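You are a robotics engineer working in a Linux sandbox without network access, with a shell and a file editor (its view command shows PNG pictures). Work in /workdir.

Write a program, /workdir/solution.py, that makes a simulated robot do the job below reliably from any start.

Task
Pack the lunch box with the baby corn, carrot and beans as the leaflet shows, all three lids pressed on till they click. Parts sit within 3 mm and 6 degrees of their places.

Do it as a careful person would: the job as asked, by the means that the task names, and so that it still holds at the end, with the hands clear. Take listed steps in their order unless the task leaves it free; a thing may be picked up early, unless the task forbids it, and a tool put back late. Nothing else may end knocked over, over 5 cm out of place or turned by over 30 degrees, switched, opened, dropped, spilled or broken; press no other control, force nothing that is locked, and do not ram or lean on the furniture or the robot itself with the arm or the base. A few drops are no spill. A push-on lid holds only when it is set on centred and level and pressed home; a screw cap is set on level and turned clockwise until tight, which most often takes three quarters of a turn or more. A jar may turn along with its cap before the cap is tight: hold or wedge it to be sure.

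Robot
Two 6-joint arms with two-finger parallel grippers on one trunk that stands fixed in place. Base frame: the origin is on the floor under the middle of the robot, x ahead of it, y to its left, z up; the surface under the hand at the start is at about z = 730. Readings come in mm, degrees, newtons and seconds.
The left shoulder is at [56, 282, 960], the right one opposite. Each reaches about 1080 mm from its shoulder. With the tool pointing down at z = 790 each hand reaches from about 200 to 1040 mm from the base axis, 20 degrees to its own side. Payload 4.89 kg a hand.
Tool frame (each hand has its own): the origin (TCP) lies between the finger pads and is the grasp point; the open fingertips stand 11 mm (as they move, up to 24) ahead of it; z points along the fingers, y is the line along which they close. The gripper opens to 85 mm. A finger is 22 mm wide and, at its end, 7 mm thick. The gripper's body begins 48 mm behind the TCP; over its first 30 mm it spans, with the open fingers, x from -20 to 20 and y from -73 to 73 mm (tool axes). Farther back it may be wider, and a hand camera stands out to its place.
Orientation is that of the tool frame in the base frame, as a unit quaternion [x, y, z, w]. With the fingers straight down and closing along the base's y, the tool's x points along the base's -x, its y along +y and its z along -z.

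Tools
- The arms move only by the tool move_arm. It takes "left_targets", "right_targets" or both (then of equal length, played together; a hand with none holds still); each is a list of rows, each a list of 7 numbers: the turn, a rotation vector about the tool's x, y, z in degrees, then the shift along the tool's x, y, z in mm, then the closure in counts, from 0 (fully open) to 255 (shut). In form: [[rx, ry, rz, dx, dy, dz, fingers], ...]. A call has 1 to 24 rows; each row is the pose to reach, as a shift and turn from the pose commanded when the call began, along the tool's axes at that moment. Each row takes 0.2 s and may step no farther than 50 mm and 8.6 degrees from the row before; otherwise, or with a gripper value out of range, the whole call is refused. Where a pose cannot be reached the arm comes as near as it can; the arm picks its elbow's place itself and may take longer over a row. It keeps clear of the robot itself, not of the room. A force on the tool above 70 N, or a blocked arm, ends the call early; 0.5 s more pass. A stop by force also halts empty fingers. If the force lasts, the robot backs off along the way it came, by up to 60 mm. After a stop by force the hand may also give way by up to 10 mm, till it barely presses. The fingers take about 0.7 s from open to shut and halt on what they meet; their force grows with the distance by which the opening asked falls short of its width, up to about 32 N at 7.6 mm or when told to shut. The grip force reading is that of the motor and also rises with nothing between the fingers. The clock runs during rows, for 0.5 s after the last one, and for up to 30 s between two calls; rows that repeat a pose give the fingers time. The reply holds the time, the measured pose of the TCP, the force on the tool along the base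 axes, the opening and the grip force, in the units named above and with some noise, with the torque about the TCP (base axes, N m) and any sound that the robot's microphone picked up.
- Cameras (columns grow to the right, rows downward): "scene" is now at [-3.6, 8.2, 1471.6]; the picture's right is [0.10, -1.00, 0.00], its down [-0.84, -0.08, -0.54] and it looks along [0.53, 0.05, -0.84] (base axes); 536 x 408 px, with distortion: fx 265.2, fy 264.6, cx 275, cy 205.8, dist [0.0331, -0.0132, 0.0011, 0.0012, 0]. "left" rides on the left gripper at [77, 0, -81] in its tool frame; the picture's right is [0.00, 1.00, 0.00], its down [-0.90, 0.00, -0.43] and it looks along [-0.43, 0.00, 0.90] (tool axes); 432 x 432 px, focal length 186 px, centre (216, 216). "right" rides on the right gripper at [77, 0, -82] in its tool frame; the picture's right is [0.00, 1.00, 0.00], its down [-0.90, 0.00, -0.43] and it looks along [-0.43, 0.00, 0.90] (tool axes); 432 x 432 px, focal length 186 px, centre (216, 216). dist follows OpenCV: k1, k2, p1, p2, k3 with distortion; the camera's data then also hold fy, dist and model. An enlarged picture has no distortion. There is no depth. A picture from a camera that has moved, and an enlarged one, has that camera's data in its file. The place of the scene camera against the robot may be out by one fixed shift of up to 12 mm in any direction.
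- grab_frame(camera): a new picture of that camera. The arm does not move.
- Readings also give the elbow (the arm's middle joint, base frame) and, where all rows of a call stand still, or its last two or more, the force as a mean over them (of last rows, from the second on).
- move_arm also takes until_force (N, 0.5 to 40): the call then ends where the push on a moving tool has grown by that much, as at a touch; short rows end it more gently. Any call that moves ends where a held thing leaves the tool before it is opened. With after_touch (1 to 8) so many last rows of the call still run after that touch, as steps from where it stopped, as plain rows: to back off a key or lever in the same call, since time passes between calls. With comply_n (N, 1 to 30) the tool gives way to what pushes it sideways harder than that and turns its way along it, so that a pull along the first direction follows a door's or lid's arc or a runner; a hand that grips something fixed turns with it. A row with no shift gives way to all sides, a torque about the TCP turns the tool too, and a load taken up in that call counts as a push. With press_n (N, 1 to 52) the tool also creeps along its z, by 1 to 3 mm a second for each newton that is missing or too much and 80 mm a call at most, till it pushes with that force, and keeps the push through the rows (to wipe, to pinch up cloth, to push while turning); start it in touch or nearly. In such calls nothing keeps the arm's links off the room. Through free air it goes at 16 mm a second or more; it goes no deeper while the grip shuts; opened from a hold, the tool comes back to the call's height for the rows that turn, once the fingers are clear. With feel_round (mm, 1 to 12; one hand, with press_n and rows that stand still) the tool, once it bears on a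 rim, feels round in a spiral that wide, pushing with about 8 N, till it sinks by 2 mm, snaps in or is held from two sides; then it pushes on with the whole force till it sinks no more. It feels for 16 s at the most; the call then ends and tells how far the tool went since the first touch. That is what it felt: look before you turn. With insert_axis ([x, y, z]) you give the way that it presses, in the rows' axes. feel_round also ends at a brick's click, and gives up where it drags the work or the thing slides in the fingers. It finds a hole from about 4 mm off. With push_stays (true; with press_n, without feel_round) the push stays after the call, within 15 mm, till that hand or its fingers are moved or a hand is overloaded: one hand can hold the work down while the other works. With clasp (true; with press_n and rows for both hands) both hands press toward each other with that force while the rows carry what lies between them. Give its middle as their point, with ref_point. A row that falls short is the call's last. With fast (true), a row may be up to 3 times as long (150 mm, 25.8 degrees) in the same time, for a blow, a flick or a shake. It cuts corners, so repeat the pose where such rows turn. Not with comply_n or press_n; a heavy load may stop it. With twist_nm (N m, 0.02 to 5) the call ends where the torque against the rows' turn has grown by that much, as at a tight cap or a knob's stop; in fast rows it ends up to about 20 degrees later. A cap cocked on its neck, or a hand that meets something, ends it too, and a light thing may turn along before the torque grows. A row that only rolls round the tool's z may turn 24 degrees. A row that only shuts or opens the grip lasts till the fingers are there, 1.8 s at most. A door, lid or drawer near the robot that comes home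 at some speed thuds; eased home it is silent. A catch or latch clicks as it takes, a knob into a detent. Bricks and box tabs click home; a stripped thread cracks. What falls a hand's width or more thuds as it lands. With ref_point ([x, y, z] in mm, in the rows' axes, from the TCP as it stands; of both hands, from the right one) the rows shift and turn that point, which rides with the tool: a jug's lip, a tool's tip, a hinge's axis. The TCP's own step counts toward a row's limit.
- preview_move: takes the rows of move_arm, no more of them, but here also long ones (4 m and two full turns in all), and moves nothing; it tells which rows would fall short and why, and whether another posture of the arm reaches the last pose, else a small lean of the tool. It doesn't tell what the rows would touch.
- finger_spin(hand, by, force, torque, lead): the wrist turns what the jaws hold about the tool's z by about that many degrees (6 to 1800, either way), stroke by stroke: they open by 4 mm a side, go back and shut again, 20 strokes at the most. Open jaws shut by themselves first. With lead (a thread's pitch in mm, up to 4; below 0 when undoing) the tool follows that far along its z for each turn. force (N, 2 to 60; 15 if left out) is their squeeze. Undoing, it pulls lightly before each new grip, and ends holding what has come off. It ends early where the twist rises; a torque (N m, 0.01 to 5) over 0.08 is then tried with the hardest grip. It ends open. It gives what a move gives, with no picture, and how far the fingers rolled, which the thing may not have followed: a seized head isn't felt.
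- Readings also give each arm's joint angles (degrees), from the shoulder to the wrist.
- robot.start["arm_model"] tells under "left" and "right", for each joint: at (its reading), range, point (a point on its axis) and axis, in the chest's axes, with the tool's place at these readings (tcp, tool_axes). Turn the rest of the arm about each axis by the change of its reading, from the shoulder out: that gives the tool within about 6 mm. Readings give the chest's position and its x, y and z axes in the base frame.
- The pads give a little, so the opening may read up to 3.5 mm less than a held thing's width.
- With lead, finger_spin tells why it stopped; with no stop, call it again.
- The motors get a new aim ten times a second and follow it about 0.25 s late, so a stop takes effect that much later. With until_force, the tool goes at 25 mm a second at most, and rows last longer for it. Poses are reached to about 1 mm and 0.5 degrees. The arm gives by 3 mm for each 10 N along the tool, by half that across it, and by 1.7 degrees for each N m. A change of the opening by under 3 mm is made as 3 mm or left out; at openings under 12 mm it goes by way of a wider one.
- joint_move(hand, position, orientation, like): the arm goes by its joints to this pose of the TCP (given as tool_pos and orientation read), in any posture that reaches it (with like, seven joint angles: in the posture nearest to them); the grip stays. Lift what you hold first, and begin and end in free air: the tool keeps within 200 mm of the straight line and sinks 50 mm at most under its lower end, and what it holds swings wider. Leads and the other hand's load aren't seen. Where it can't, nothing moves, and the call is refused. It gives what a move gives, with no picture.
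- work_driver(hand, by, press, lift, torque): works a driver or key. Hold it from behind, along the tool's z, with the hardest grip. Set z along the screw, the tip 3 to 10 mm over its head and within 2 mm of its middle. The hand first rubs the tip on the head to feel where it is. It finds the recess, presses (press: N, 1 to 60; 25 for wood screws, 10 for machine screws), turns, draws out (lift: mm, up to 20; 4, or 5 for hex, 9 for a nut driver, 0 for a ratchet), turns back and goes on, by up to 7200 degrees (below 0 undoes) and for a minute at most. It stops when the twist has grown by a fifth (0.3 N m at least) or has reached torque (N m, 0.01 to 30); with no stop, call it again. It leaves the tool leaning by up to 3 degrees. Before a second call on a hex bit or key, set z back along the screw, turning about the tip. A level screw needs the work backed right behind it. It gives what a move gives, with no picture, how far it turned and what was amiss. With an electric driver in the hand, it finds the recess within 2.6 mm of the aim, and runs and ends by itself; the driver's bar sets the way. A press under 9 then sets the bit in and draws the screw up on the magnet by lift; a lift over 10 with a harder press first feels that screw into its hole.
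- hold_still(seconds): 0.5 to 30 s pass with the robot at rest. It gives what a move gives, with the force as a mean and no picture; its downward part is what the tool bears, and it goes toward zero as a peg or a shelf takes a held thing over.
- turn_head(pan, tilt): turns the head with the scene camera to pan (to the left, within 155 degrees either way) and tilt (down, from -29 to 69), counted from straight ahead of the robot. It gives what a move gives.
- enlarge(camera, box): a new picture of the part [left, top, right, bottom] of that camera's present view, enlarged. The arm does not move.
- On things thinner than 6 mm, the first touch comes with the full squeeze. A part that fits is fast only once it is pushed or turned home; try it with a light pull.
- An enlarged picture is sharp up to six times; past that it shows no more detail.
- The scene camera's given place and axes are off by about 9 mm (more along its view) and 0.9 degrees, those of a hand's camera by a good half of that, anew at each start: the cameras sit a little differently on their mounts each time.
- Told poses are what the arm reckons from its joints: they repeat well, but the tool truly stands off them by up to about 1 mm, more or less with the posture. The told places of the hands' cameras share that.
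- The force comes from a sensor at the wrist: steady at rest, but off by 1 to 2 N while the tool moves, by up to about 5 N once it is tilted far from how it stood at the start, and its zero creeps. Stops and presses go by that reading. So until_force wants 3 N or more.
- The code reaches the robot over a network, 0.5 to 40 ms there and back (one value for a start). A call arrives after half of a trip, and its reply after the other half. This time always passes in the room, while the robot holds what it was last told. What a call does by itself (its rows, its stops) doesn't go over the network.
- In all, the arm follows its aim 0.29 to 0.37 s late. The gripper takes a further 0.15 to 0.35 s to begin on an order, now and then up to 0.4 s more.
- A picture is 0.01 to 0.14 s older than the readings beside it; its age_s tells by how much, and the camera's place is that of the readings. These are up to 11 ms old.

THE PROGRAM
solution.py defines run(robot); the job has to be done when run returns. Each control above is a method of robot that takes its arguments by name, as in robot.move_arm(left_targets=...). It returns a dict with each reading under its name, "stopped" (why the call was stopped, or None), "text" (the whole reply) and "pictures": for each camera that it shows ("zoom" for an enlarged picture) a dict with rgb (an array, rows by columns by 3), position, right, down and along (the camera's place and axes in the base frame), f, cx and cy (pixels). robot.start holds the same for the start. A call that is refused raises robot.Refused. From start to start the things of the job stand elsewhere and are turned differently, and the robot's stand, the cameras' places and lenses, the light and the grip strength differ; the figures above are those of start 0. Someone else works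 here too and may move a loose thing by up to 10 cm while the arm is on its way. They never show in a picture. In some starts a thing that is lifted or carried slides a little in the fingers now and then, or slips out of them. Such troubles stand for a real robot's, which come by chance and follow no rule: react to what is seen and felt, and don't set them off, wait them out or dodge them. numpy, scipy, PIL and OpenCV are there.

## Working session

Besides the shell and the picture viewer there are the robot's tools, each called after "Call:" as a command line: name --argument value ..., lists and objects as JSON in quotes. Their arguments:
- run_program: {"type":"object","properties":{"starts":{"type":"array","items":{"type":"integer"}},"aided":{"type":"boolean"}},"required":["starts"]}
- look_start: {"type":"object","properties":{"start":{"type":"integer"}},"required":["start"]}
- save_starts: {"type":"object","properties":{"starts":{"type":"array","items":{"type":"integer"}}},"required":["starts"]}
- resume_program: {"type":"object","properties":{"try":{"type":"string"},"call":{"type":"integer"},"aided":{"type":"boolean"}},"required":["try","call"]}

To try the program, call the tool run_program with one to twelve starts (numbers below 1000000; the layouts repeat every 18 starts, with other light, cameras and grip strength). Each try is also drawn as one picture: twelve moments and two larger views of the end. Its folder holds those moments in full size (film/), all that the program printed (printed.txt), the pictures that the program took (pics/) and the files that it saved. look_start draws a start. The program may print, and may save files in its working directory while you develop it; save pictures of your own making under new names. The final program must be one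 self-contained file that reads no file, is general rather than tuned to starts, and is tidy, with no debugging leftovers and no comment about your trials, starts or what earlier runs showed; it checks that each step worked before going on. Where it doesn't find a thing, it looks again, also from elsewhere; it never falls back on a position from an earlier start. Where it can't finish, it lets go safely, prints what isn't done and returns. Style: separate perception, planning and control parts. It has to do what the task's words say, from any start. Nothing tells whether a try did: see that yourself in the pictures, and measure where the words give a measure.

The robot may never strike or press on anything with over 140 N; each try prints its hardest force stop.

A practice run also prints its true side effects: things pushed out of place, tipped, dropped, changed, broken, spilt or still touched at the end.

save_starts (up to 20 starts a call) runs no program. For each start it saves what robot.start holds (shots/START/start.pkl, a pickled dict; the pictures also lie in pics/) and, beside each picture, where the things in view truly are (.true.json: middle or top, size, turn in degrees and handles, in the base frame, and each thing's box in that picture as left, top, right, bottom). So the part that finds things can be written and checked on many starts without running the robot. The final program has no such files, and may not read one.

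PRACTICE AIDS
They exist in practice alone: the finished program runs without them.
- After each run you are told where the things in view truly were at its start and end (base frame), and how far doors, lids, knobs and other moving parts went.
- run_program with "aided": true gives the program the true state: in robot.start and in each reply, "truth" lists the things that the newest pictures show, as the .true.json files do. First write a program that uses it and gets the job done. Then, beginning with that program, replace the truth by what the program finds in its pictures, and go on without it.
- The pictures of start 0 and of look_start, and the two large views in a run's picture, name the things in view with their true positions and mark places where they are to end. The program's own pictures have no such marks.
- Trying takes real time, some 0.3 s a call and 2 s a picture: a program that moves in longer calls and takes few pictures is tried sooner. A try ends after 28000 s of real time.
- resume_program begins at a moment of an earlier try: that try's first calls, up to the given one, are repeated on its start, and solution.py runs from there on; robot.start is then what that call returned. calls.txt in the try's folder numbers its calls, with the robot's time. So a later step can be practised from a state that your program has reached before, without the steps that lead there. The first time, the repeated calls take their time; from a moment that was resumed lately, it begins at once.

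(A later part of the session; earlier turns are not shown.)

```bash
cd /workdir && wc -l src/* && cat src/00_head* src/05_parts* src/10_perception*
```

```text
   80 src/00_head.py
  171 src/05_parts.py
  354 src/10_perception.py
  380 src/20_planning.py
  270 src/30_control.py
  509 src/40_task.py
 1764 total
"""Packs the lunch box as its leaflet shows and presses the three lids on till they click.

Units are mm, degrees and newtons. A pose is a 4x4 matrix in the base frame. The pose of a
hand is that of its tool turned upright: z points away from the fingers, which close along y,
and the camera rides on the -x side.
"""
import re
from collections import Counter
from contextlib import suppress
from copy import copy
from dataclasses import dataclass
from itertools import combinations, groupby, islice, product

import cv2
import numpy as np
from scipy import ndimage
from scipy.optimize import least_squares
from scipy.spatial.transform import Rotation


class Setback(Exception):
    """A step did not work; it may work when it is tried afresh."""


# ---------------------------------------------------------------------------------- geometry

def frame(x=0.0, y=0.0, z=0.0, yaw=0.0, pitch=0.0, roll=0.0):
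    """The pose with this origin, turned about z, then its own y, then its own x."""
    angles = np.radians([yaw, pitch, roll])
    (ca, cb, cc), (sa, sb, sc) = np.cos(angles), np.sin(angles)
    return np.array([[ca * cb, ca * sb * sc - sa * cc, ca * sb * cc + sa * sc, x],
                     [sa * cb, sa * sb * sc + ca * cc, sa * sb * cc - ca * sc, y],
                     [-sb, cb * sc, cb * cc, z],
                     [0.0, 0.0, 0.0, 1.0]])


def coords(pose):
    """The six arguments of frame() that give this pose."""
    angles = [np.arctan2(pose[1, 0], pose[0, 0]), -np.arcsin(np.clip(pose[2, 0], -1, 1)),
              np.arctan2(pose[2, 1], pose[2, 2])]
    return np.r_[pose[:3, 3], np.degrees(angles)]


def inverse(pose):
    return np.linalg.inv(pose)


def apply(pose, points):
    return np.asarray(points) @ pose[:3, :3].T + pose[:3, 3]


def raised(pose, by):
    return frame(z=by) @ pose


def at_height(pose, z):
    return raised(pose, z - pose[2, 3])


def levelled(pose):
    return frame(*coords(pose)[:4])


def tilt(pose):
    return float(np.degrees(np.arccos(np.clip(pose[2, 2], -1, 1))))


def apart(a, b):
    """The level distance between two poses."""
    return float(np.hypot(*(a[:2, 3] - b[:2, 3])))


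def wrapped(angle, period=360.0):
    return (angle + period / 2) % period - period / 2


HALF_TURN = frame(yaw=180)
UPRIGHT = frame(pitch=180)      # from a tool's frame to its hand's, and back


# ------------------------------------------------------------------- the parts and their places

TABLE_Z, BOARD_Z, RIM_Z = 730.0, 742.0, 786.0
FULL_OPENING, FINGER_WIDTH, FINGER_THICKNESS = 85.2, 22.0, 6.5
LET_GO = 4.0                    # the fingers open by this much to let a part go
CAMERA_SPOT = (-77.0, 0.0, 81.0)
PARTITION_Y = -54.5


def slab(length, width, bottom, top, corner=0.0):
    """The corner points of an upright block, its upright edges rounded with this radius."""
    ring = [(sx * (length / 2 - corner) + corner * np.cos(angle),
             sy * (width / 2 - corner) + corner * np.sin(angle))
            for quarter, (sx, sy) in enumerate([(1, 1), (-1, 1), (-1, -1), (1, -1)])
            for angle in np.radians(90 * quarter + np.linspace(0, 90, 4 if corner else 1))]
    return np.array([(x, y, z) for z in (bottom, top) for x, y in ring])


def bevelled(length, width, height, bevel):
    return np.vstack([slab(length, width, bevel - height / 2, height / 2 - bevel),
                      slab(length - 2 * bevel, width - 2 * bevel, -height / 2, height / 2)])


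def turned(profile, sides=12):
    """Points on a body that is round about x; the profile holds pairs of x and radius."""
    angles = np.arange(sides) * 2 * np.pi / sides
    return np.array([(x, r * np.cos(a), r * np.sin(a)) for x, r in profile for a in angles])


def tapered(length, thick, thin):
    """Points on a stick along x whose section is a square with blunt corners."""
    section = np.vstack([slab(0, 1, -0.35, 0.35), slab(0, 0.7, -0.5, 0.5)])
    return np.vstack([section * thick - (length / 2, 0, 0), section * thin + (length / 2, 0, 0)])


def disc(profile):
    """Points on a body that is round about z."""
    return turned(profile, 36)[:, [1, 2, 0]]


@dataclass(frozen=True, eq=False)
class Kind:
    """A sort of thing. Its origin is its middle, and the fingers take it across its y.

    A block is given by the x and y of its middle, the z of its top, its length and its width.
    """
    name: str
    tint: str
    size: tuple
    shape: np.ndarray       # points whose outline is what a camera sees in that tint
    spread: tuple           # how far its z, yaw, pitch and roll may lie from a first guess
    period: float = 180.0   # it looks the same after this turn about z
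    dim_foot: bool = False  # only its top edges show sharply
    fringe: "Kind" = None   # a second outline of it, in another tint
    girth: float = 0.0      # the opening of fingers that hold it
    taper: float = 0.0      # how much less that is for each mm toward its tip, by which it is put in
    bite: float = 0.0       # the z down to which the fingertips take it
    lever: float = 0.0      # it is taken this far from its middle
    rolls: bool = False     # its section is an octagon
    body: tuple = ()        # its blocks, unless it is a single one
    holder: tuple = ()      # the blocks of the rack or rest in which it is laid out
    perch: float = 0.0      # how far above the board that holds it

    @property
    def round(self):
        return self.size[0] == self.size[1]

    @property
    def food(self):
        return self in FOODS

    @property
    def thin(self):
        """Whether the fingertips ride over it unless they rest on the surface."""
        return self.size[2] < 5

    @property
    def postures(self):
        """The kinds as which it may be found."""
        return (DIVIDER, FLAT_DIVIDER) if self.name == DIVIDER.name else (self,)

    @property
    def overhang(self):
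        """How far it sticks out from the fingers that hold it."""
        return self.size[0] / 2 + self.lever

    @property
    def face(self):
        """The width of the face on which it lies."""
        return self.width_at(self.girth / 2)

    def width_at(self, z):
        return min(self.girth, np.sqrt(2) * self.girth - 2 * z) if self.rolls else self.girth

    @property
    def blocks(self):
        if self.rolls:
            return [(0, 0, z, self.size[0], self.width_at(z)) for z in np.linspace(0.2, 0.5, 4) * self.girth]
        return self.body or [(0, 0, self.size[2] / 2, *self.size[:2])]

    @property
    def resting_z(self):
        return BOARD_Z + self.perch + self.size[2] / 2


BOARD = Kind("board", "wood", (340, 800, 12), slab(337, 797, 6, 6), (0, 20, 0, 0))
BOX = Kind("box", "teal", (106, 206, 44), slab(106.3, 206.3, -19, 21.6, 6), (15, 20, 0, 0), dim_foot=True,
           body=((0, 0, -18, 106, 206), (0, PARTITION_Y, 12, 100, 3), (0, -78, -6, 50, 44),
                 (51.5, 0, 22, 3, 206), (-51.5, 0, 22, 3, 206), (0, 101.5, 22, 106, 3), (0, -101.5, 22, 106, 3)))
SHUT_BOX = Kind("shut box", "pale teal", BOX.size, np.vstack([BOX.shape, slab(106, 206, 23, 26)]), BOX.spread,
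                dim_foot=True)
DIVIDER = Kind("divider", "white", (99, 3.6, 31), slab(99, 4, -15.5, 15.5), (0.5, 20, 0.5, 1),
               dim_foot=True, girth=3.6, bite=-0.5, holder=((0, 0, -3.5, 60, 15),))
FLAT_DIVIDER = Kind("divider", "white", (99, 31, 3.6), slab(99, 31, -1.8, 1.8), (6, 20, 10, 15),
                    girth=31, bite=-0.9, lever=30)
CORN = Kind("baby corn", "yellow", (82, 14.5, 14.4),
            turned([(-41, 6.5), (-37, 7.8), (-10, 7.7), (20, 6.4), (36, 5.1), (41, 2.1)]), (6, 20, 15, 0),
            period=360, girth=14.4, taper=0.08, bite=-2.5, lever=30, rolls=True)
CARROT = Kind("carrot", "orange", (78, 12, 12), bevelled(78, 12, 12, 0.7), (6, 20, 15, 5),
              girth=12, bite=-0.5, lever=30)
BEAN = Kind("bean", "green", (80, 10.5, 10), turned([(-40, 5.25), (40, 5.25)]), (6, 20, 15, 0),
            girth=10.2, bite=-2.2, lever=30, rolls=True)
POT_WALL = Kind("wall of the sauce pot", "white", (41, 41, 23), disc([(-11.5, 20.6), (11.5, 20.6)]), ())
POT = Kind("sauce pot", "rim", (41, 41, 23), disc([(11.5, 19.2)]), (6, 0, 20, 20), fringe=POT_WALL,
           girth=41, bite=2.5)
POT_LID = Kind("sauce pot lid", "red", (41, 41, 12), disc([(-6, 17.2), (-1, 20.6), (6, 20.6)]),
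               (6, 0, 15, 15), girth=41, bite=-1)
LID_PLATE = Kind("plate of the box lid", "pale teal", (206, 106, 4), slab(206, 106, -5.5, -1.5), ())
LID = Kind("box lid", "deep teal", (206, 106, 21), slab(184, 29, -1.5, 10.5), (4, 20, 4, 4), dim_foot=True,
           fringe=LID_PLATE, girth=29, bite=1,
           body=((0, 0, -1.5, 206, 106), (0, 13.1, 10.5, 184, 2.8), (0, -13.1, 10.5, 184, 2.8),
                 (90.6, 0, 10.5, 2.8, 29), (-90.6, 0, 10.5, 2.8, 29)))
CHOPSTICK = Kind("chopstick", "red", (170, 6.5, 7), tapered(170.3, 7.8, 5.5), (6, 20, 4, 0),
                 period=360, girth=6.5, bite=-3.2, rolls=True,
                 holder=((54, 0, -3.5, 10, 40), (-54, 0, -3.5, 10, 40)), perch=8)
COVER_CORE = Kind("core of the cover", "deep teal", (190, 35.6, 14), slab(189.4, 35.2, -7, 7), (), dim_foot=True)
COVER = Kind("chopstick cover", "teal", (190, 35.6, 14), slab(190, 35.6, -7, 7), (4, 20, 3, 1), dim_foot=True,
             fringe=COVER_CORE, girth=35.6, bite=-4)
FOODS = (CORN, CARROT, BEAN)


@dataclass(frozen=True, eq=False)
class Place:
    """Where the leaflet puts a part: in the frame of the box, or of the part at its base."""
    kind: Kind
    pose: np.ndarray
    vantage: tuple          # from this far back, to the side and up, the hand sees both part and place
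    entry: float = 0.0      # the depth to which it is guided in; a part without one is laid in a row
    clicks: bool = False
    base: "Place" = None


def row(kind, middle, pitch):
    """Three pieces side by side on the box's floor; the middle one goes in last."""
    return [Place(kind, frame(0, middle + side * pitch, kind.size[2] / 2 - 18), (0, -48 - side * pitch, 65))
            for side in (1, -1, 0)]


POT_PLACE = Place(POT, frame(0, -78, -6.5, yaw=-90), (-45, 0, 85), entry=40)
LID_PLACE = Place(LID, frame(z=27.5, yaw=90), (0, 120, 30), entry=6, clicks=True)
LEAFLET = [
    *(Place(DIVIDER, frame(0, y, -2.5), (35, 0, 75), entry=40) for y in (40, -10)),
    *row(CORN, 70.9, 17.2 - 0.9),   # a little closer than drawn, so the middle cob cannot roll far
    *row(CARROT, 14.8, 14.0),
    *row(BEAN, -32.6, 12.4),
    POT_PLACE,
    Place(POT_LID, frame(z=12.5), (55, 0, 45), entry=22, clicks=True, base=POT_PLACE),
    LID_PLACE,
    *(Place(CHOPSTICK, frame(0, y, 3.5, yaw=180), (0, 35, 50), base=LID_PLACE) for y in (4.7, -4.7)),
    Place(COVER, frame(z=6.5), (0, 95, 30), entry=12, clicks=True, base=LID_PLACE),
]

# -------------------------------------------------------------------------------- perception

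# For each tint: how much of it a colour holds, a damping for dark colours, and the share of
# the brightness from which a colour counts as that tint.
TINTS = {
    "teal": (lambda r, g, b: np.minimum(g, b) - r, 40, 0.11),
    "deep teal": (lambda r, g, b: np.maximum(np.minimum(g, b) - r, 0.1 * g), 5, 0.3),
    "pale teal": (lambda r, g, b: g - r, 10, 0.08),
    "green": (lambda r, g, b: np.minimum(2.2 * g - 2 * r, g - b), 15, 0.28),
    "yellow": (lambda r, g, b: g - b - np.maximum(r - g, 2 * (g - r) - 0.1 * g), 40, 0.11),
    "orange": (lambda r, g, b: np.minimum(g - b, r - g), 100, 0.15),
    "red": (lambda r, g, b: r - 2 * g + b, 30, 0.30),
    "white": (lambda r, g, b: np.minimum(r, b) - 0.7 * np.maximum(r, g), 100, 0.08),
    "wood": (lambda r, g, b: r - g, 10, 0.13),
}
BOARD_COLOUR = np.array([1.0, 0.774, 0.644])    # under white light
RIM_WIDTH = 3.0
SURE_FIT, GOOD_FIT, FAIR_FIT = 0.72, 0.55, 0.42    # shares of an outline that a picture bears out


def tint_score(colours, tint, burnt_out=0.0):
    """About +1 for colours of this tint, 0 at its border and -1 or less for others.

    The tints of food fade where a picture is overexposed; they score at least `burnt_out` there.
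    """
    amount, damping, border = TINTS[tint]
    red, green, blue = np.moveaxis(colours, -1, 0)
    score = amount(red, green, blue) / (colours.max(-1) + damping) / border - 1
    if tint in ("yellow", "orange", "green"):
        faded = (green > 250) & (blue < 240) if tint == "green" else (red > 248) & (green > 205)
        score = np.where(faded, np.maximum(score, burnt_out), score)
    return score


def camera_pose(picture):
    left, _, right = np.linalg.svd(np.transpose([picture[k] for k in ("right", "down", "along")]))
    pose = frame(*picture["position"])
    pose[:3, :3] = left @ right
    return pose


class View:
    """A picture with the place of its camera: a mount on a carrier, which is the hand."""

    def __init__(self, picture, carrier, mount, gains=1.0):
        self.image = np.minimum(picture["rgb"] * gains / np.min(gains), 255).astype(np.float32)
        self.focal = picture["f"]
        self.centre = np.array([picture["cx"], picture["cy"]]) - 0.5
        self.carrier = carrier
        self.camera = carrier @ mount
        self.hidden = np.zeros(self.image.shape[:2], np.uint8)

    def project(self, points):
        """The pixels of these points, and the size of a pixel there in mm."""
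        local = (np.asarray(points) - self.camera[:3, 3]) @ self.camera[:3, :3]
        grain = np.maximum(local[..., 2], 1.0) / self.focal
        return local[..., :2] / grain[..., None] + self.centre, grain

    def window(self, points):
        """The square part of the picture that holds these points; None if that is all of it."""
        size = len(self.image)
        pixels = np.clip(self.project(points)[0], 0, size)
        side = int(max(np.ptp(pixels, axis=0).max(), size / 6))
        left, top = np.clip((pixels.min(0) + pixels.max(0) - side) / 2, 0, size - side).astype(int).tolist()
        return [left, top, left + side, top + side] if side < 0.92 * size else None

    def hide(self, points):
        """Marks what lies within the outline of these points as not to be looked at."""
        pixels = np.clip(self.project(points)[0], -2e4, 2e4).astype(np.int32)
        cv2.fillConvexPoly(self.hidden, cv2.convexHull(pixels), 1)

    def sample(self, pixels):
        """The colours at a grid of pixels, and which of them can be seen."""
        u, v = np.moveaxis(pixels.astype(np.float32), -1, 0)
        colours = cv2.remap(self.image, u, v, cv2.INTER_LINEAR, borderMode=cv2.BORDER_REPLICATE)
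        return colours, cv2.remap(self.hidden, u, v, cv2.INTER_NEAREST, borderValue=1) == 0

    def plan_view(self, pose, half, cell):
        """The square round a pose's origin as seen down its z: columns along x, rows along y."""
        steps = np.arange(-round(half / cell), round(half / cell) + 1) * cell
        x, y = np.meshgrid(steps, steps)
        return self.sample(self.project(apply(pose, np.dstack([x, y, 0 * x])))[0])


def block_matches(layer, length, width):
    """How well, and at which yaw, a block of this size in cells stands out at each cell."""
    size, middle = layer.shape[::-1], ((len(layer) - 1) / 2,) * 2
    length, width = int(length) | 1, int(width) | 1
    best, best_yaw = np.full(layer.shape, -1.0, np.float32), np.zeros(layer.shape)
    for yaw in np.arange(0, 180, np.clip(50 * width / length, 2, 5)):
        spin = cv2.getRotationMatrix2D(middle, yaw, 1)
        spun = cv2.warpAffine(layer, spin, size)
        half = cv2.blur(spun, (length // 2 | 1, width))
        side, end = cv2.blur(spun, (length, 3)), cv2.blur(spun, (3, width))
        inside = np.minimum(np.roll(half, length // 4, 1), np.roll(half, -(length // 4), 1))
        around = [np.roll(side, sign * (width // 2 + 5), 0) for sign in (1, -1)]
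        around += [np.roll(end, sign * (length // 2 + 5), 1) for sign in (1, -1)]
        match = inside - (np.max(around, 0) + np.mean(around, 0)) / 2
        match = cv2.warpAffine(match, spin, size, flags=cv2.INTER_LINEAR | cv2.WARP_INVERSE_MAP)
        best_yaw[match > best] = yaw
        best = np.maximum(best, match)
    return best, best_yaw


def ring_matches(colours, seen, radius):
    """How well a thin, bright, closed ring of about this radius in cells lies round each cell."""
    light = np.log(colours.min(-1) + 20)
    ridges = cv2.morphologyEx(light, cv2.MORPH_TOPHAT, np.ones((5, 5)))
    ridges = np.clip(ridges / 0.15 - 0.2, 0, 1) * seen
    y, x = np.mgrid[-20:21, -20:21]
    band = np.clip(1 - (np.hypot(x, y) / radius - 0.93) ** 2 / 0.13, 0, 1)
    sector = np.floor(np.arctan2(y, x) / np.pi * 6) % 12
    arcs = [cv2.filter2D(ridges, -1, band * (sector == k) / radius) for k in range(12)]
    return cv2.blur(np.minimum(np.sort(arcs, 0)[:4], 1).mean(0), (3, 3)), np.zeros(light.shape)


def detect(view, kind, around, half, count):
    """Rough level poses, at the height of `around`, of up to `count` things like this kind."""
    middle, cell = frame(*around[:3, 3]), 1.5
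    colours, seen = view.plan_view(raised(middle, kind.shape[:, 2].mean()), half * 1.2 + 60, cell)
    length, width = np.ptp(kind.shape, axis=0)[:2] / cell
    if kind.tint == "rim":
        match, yaws = ring_matches(colours, seen, length / 2)
    else:
        layer = np.clip(0.5 + 1.5 * tint_score(colours, kind.tint), 0, 1) * seen
        match, yaws = block_matches(layer.astype(np.float32), length, max(width, 3))
    y, x = (np.indices(match.shape) - len(match) // 2) * cell
    match[np.maximum(abs(x), abs(y)) > half] = 0
    poses = []
    while len(poses) < count and match.max() > 0.12:
        peak = np.unravel_index(match.argmax(), match.shape)
        local = frame(x[peak], y[peak], 0, yaws[peak])
        poses.append(middle @ local)
        offsets = abs(apply(inverse(local), np.dstack([x, y, 0 * x])))
        match[(offsets[..., 0] < length * cell * 0.8) & (offsets[..., 1] < width * cell * 0.6 + 4)] = 0
    return poses


def detect_broad(views, kind, around, half):
    """The poses of broad patches with the tint and outline of this kind, the likeliest first."""
    middle, cell = frame(*around[:3, 3]), 3.0
    plans = [view.plan_view(middle, half + kind.size[1] * 0.7, cell) for view in views]
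    mask = sum(np.clip(tint_score(colours, kind.tint), -0.3, 0.3) * seen for colours, seen in plans) > 0
    mask = ndimage.binary_opening(ndimage.binary_fill_holes(ndimage.binary_closing(mask)), iterations=4)
    patches = cv2.findContours(mask.astype(np.uint8), cv2.RETR_EXTERNAL, cv2.CHAIN_APPROX_SIMPLE)[0]
    fits = []
    for centre, (across, along), yaw in map(cv2.minAreaRect, patches):
        if min(across, along) * cell > 0.8 * kind.size[0]:
            x, y = (np.array(centre) - len(mask) // 2) * cell
            rough = middle @ frame(x, y, 0, wrapped(yaw + 90 * (across > along), 180))
            fits.append(fit(kind, rough, views, (30, 30, *kind.spread), (24.0, 16.0, 8.0, 4.0, 2.0)))
    return [pose for pose, quality in sorted(fits, key=lambda f: -f[1]) if quality > 0.4]


def outline(view, kind, pose):
    """Points of a thing, in its own frame, along its outline, and the outward ways in the picture."""
    pixels = view.project(apply(pose, kind.shape))[0]
    corners = cv2.convexHull(pixels.astype(np.float32), returnPoints=False)[:, 0]
    points, normals = [], []
    for a, b in zip(corners, np.roll(corners, -1)):
        du, dv = pixels[b] - pixels[a]
        length = np.hypot(du, dv) + 1e-9
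        count = int(np.clip(0.45 * length ** 0.75, 1, 120))
        shares = (np.arange(count)[:, None] + 0.5) / count
        points.append(kind.shape[a] + shares * (kind.shape[b] - kind.shape[a]))
        normals.append(np.tile([dv / length, -du / length], (count, 1)))
    return np.vstack(points), np.vstack(normals)


class Trace:
    """The edges that a view shows within `reach` mm of a thing's supposed outline."""

    def __init__(self, view, kind, pose, reach):
        points, normals = outline(view, kind, pose)
        pixels, grain = view.project(apply(pose, points))
        margin = RIM_WIDTH / 2 if kind.tint == "rim" else 0.0
        stride = np.maximum((reach + margin) / grain / 14, 0.4)[:, None] * normals
        steps = np.arange(-20, 21)
        lines = pixels[:, None] + stride[:, None] * steps[:, None]
        samples = [view.sample(lines + (shift * normals[:, ::-1] * [1, -1])[:, None])
                   for shift in (-1, 0, 1)]
        colours = np.mean([sample[0] for sample in samples], 0)
        seen = samples[1][1][:, 12:29].all(1)
        step_mm = np.linalg.norm(stride, axis=1) * grain
        if kind.tint == "rim":
            strength = sharp = self.rim_strength(colours, margin / step_mm)
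        else:
            score = tint_score(colours, kind.tint, burnt_out=0.45)
            strength, sharp = self.fall(np.clip(score, -1.5, 0.8)), self.fall(score)
        within = abs(steps) * step_mm[:, None] <= np.maximum(reach, 2 * grain)[:, None]
        peak = (strength * within * (1 - (steps / 24) ** 2)).argmax(1)
        rows = np.arange(len(peak))
        weights = (np.maximum(sharp, 0) * (abs(steps - steps[peak, None]) <= 4)) ** 3 + 1e-12
        offsets = np.clip(weights @ steps / weights.sum(1), steps[peak] - 4, steps[peak] + 4)
        found = seen & (strength[rows, peak] > 0.035)
        self.view, self.visible = view, int(seen.sum())
        self.points, self.normals = points[found], normals[found]
        self.pixels = (pixels + stride * offsets[:, None])[found]
        blurred = kind.dim_foot & (points[:, 2] < kind.shape[:, 2].max() - 0.5)
        self.doubt = (np.hypot(0.5, 0.25 / grain) * np.where(blurred, 4, 1))[found]

    @staticmethod
    def fall(values):
        return -ndimage.gaussian_filter1d(values, 1.5, axis=1, order=1, mode="nearest")

    def rim_strength(self, colours, half_width):
        """High where the light rises half a rim before and falls half a rim after."""
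        fall = self.fall(np.log(colours.min(-1) + 20))
        rows, columns = np.indices(fall.shape)
        after, before = (np.maximum(sign * ndimage.map_coordinates(
            fall, [rows, columns + sign * half_width[:, None]], order=1), 0) for sign in (1, -1))
        return 4 * np.sqrt((after + 0.001) * (before + 0.001))

    def misses(self, pose):
        """How far each edge lies off the outline at this pose, in units of its uncertainty."""
        pixels = self.view.project(apply(pose, self.points))[0]
        return ((pixels - self.pixels) * self.normals).sum(1) / self.doubt


def adjust(misses, start, spread):
    """The values, expected within `spread` of zero, that make the misses least."""
    spread = np.asarray(spread, float)
    free = spread > 0

    def filled(values):
        full = np.zeros(len(spread))
        full[free] = values
        return full

    def costs(values):
        miss = misses(filled(values))
        return np.r_[np.sign(miss) * np.sqrt(np.log1p(miss ** 2 / 3) / 2), values / spread[free]]

    return filled(least_squares(costs, start[free], x_scale=spread[free], max_nfev=25).x)


def agreement(traces, pose):
    """The share of the visible outline that fits this pose, in the view that fits worst."""
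    shares = [[(abs(trace.misses(pose)) < 2.5).sum() / max(trace.visible, 15) for trace in group]
              for _, group in groupby(traces, key=lambda trace: trace.view)]
    return min(0.7 * max(share) + 0.3 * min(share) for share in shares)


def fit(kind, guess, views, spread=None, reaches=(7.0, 4.0, 2.0, 1.2)):
    """The pose near a guess at which a thing's outline fits the views, and how well it does."""
    spread = (20, 20, *kind.spread) if spread is None else spread
    change = np.zeros(6)
    for reach in reaches:
        traces = [Trace(view, part, guess @ frame(*change), reach)
                  for view in views for part in (kind, kind.fringe) if part]
        change = adjust(lambda values: np.concatenate(
            [trace.misses(guess @ frame(*values)) for trace in traces]) / reach, change, spread)
    pose = guess @ frame(*change)
    return pose, agreement(traces, pose)


def ways_to_lie(kind):
    """Changes to a rough level pose from which to begin fitting."""
    if kind is POT:
        return [frame()] + [frame(z=-4, yaw=yaw, pitch=22) for yaw in (0, 90, 180, 270)]
    shifts = (0, 9, -9) if kind.size[0] > 150 else (0,)
    return [frame(shift, yaw=yaw) for shift in shifts for yaw in np.arange(0, kind.period, 180)]


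def recognise(kind, rough, views, spread=None):
    """The best fit over the ways in which a thing may lie."""
    return max((fit(kind, rough @ way, views, spread) for way in ways_to_lie(kind)), key=lambda f: f[1])


def identify(kind, rough, views, spread=None):
    """Recognises a thing in sharp views; the fit is worthless if another food fits better."""
    pose, quality = recognise(kind, rough, views, spread)
    for rival in FOODS if kind.food else ():
        lying = raised(levelled(pose), (rival.size[2] - kind.size[2]) / 2)
        if rival is not kind and recognise(rival, lying, views, spread)[1] > quality:
            return pose, 0.0
    return pose, quality


def find_row(views, kind, middle):
    """The poses of the pieces that lie flat, side by side, round a pose; the plainest first."""
    askew = np.degrees(kind.girth / kind.size[0])
    fits = [fit(kind, middle @ frame(0, y, 0, yaw), views[-1:], (10, 10, 0, 15, 0, 0), (6.0, 3.0, 1.2))
            for y in np.linspace(-1.5, 1.5, 9) * kind.girth for yaw in (0, askew, -askew)]
    poses = []
    for pose, quality in sorted(fits, key=lambda f: -f[1]):
        beside = [abs((inverse(other) @ pose)[1, 3]) / kind.girth for other in (middle, *poses)]
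        if quality > 0.35 and beside[0] < 1.65 and min(beside[1:], default=1) > 0.75:
            poses.append(pose)
    return [pose for pose in poses if fit(kind, pose, views, (5, 5, 8, 2, 0, 0))[0][2, 3] < pose[2, 3] + 5]


def calibrate(views, mount, box):
    """The camera's true mount and the box's pose from several views, and how well they fit."""
    def box_at(values):
        for view in views:
            view.camera = view.carrier @ mount @ frame(*values[6:])
        return box @ frame(*values[:6])

    def misses(values):
        pose = box_at(values)
        return np.concatenate([trace.misses(pose) for trace in traces]) / reach

    change = np.zeros(12)
    for reach in (14.0, 8.0, 4.0, 2.0, 1.2):
        traces = [Trace(view, BOX, box_at(change), reach) for view in views]
        change = adjust(misses, change, (30, 30, 0.1, 10, 0, 0, 6, 6, 15, 0.7, 0.7, 0.7))
    return mount @ frame(*change[6:]), box_at(change), agreement(traces, box_at(change))


def face_box(views, box):
    """The box's pose, turned so that the wall before the pot's pocket lies on its -y side."""
    def ridge(view, pose):
        x, y = np.meshgrid(np.arange(-40.0, 40.0), PARTITION_Y + np.array([-3, 0, 3]))
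        colours, seen = view.sample(view.project(apply(pose, np.dstack([x, y, 0 * x + 12])))[0])
        before, top, behind = np.log(colours.sum(-1) + 30)
        return np.clip(np.minimum(top - before, top - behind), 0, 0.2) @ seen.all(0)

    return max(box, box @ HALF_TURN, key=lambda pose: sum(ridge(view, pose) for view in views))


def rough_balance(picture):
    """Gains that make the brighter half of a picture nearly grey."""
    colours = picture["rgb"].reshape(-1, 3) + 1.0
    colours = colours[colours.min(1) >= np.median(colours.min(1))]
    gains = 1 / np.median(colours / colours[:, :1], 0)
    return gains / gains.mean()


def white_balance(views, box):
    """Gains that give the board round the box the colour that it has under white light."""
    around = apply(box, [slab(BOX.size[0] + gap, BOX.size[1] + gap, -22, -22, 60)
                         for gap in range(70, 110, 4)])
    samples = [view.sample(view.project(around)[0]) for view in views]
    colours = np.vstack([colours[seen] for colours, seen in samples]) + 1
    gains = BOARD_COLOUR / np.median(colours / colours[:, :1], 0)
    return gains / gains.mean()


def finger_shapes(width):
    """Points round each finger and its links, in the hand's frame."""
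    inner, tip = width / 2 - 1, fingertip(width) + 1.5
    section = [(12.5, inner, -tip), (12.5, inner + 10, -tip), (14, inner + 18, 12 - tip),
               (12.5, inner, 38 - tip), (21, inner + 36, 48 - tip), (21, inner + 36, 75)]
    finger = np.array([(sign * x, y, z) for x, y, z in section for sign in (1, -1)])
    return [finger, finger * [1, -1, 1], slab(44, 90, 44, 75)]


def fingertip(width):
    """How far the fingertips stand ahead of the grasp point at this opening."""
    return float(np.interp(width, [0, 20, 41, 60, 85], [24.3, 24, 22, 18.5, 11]))
```

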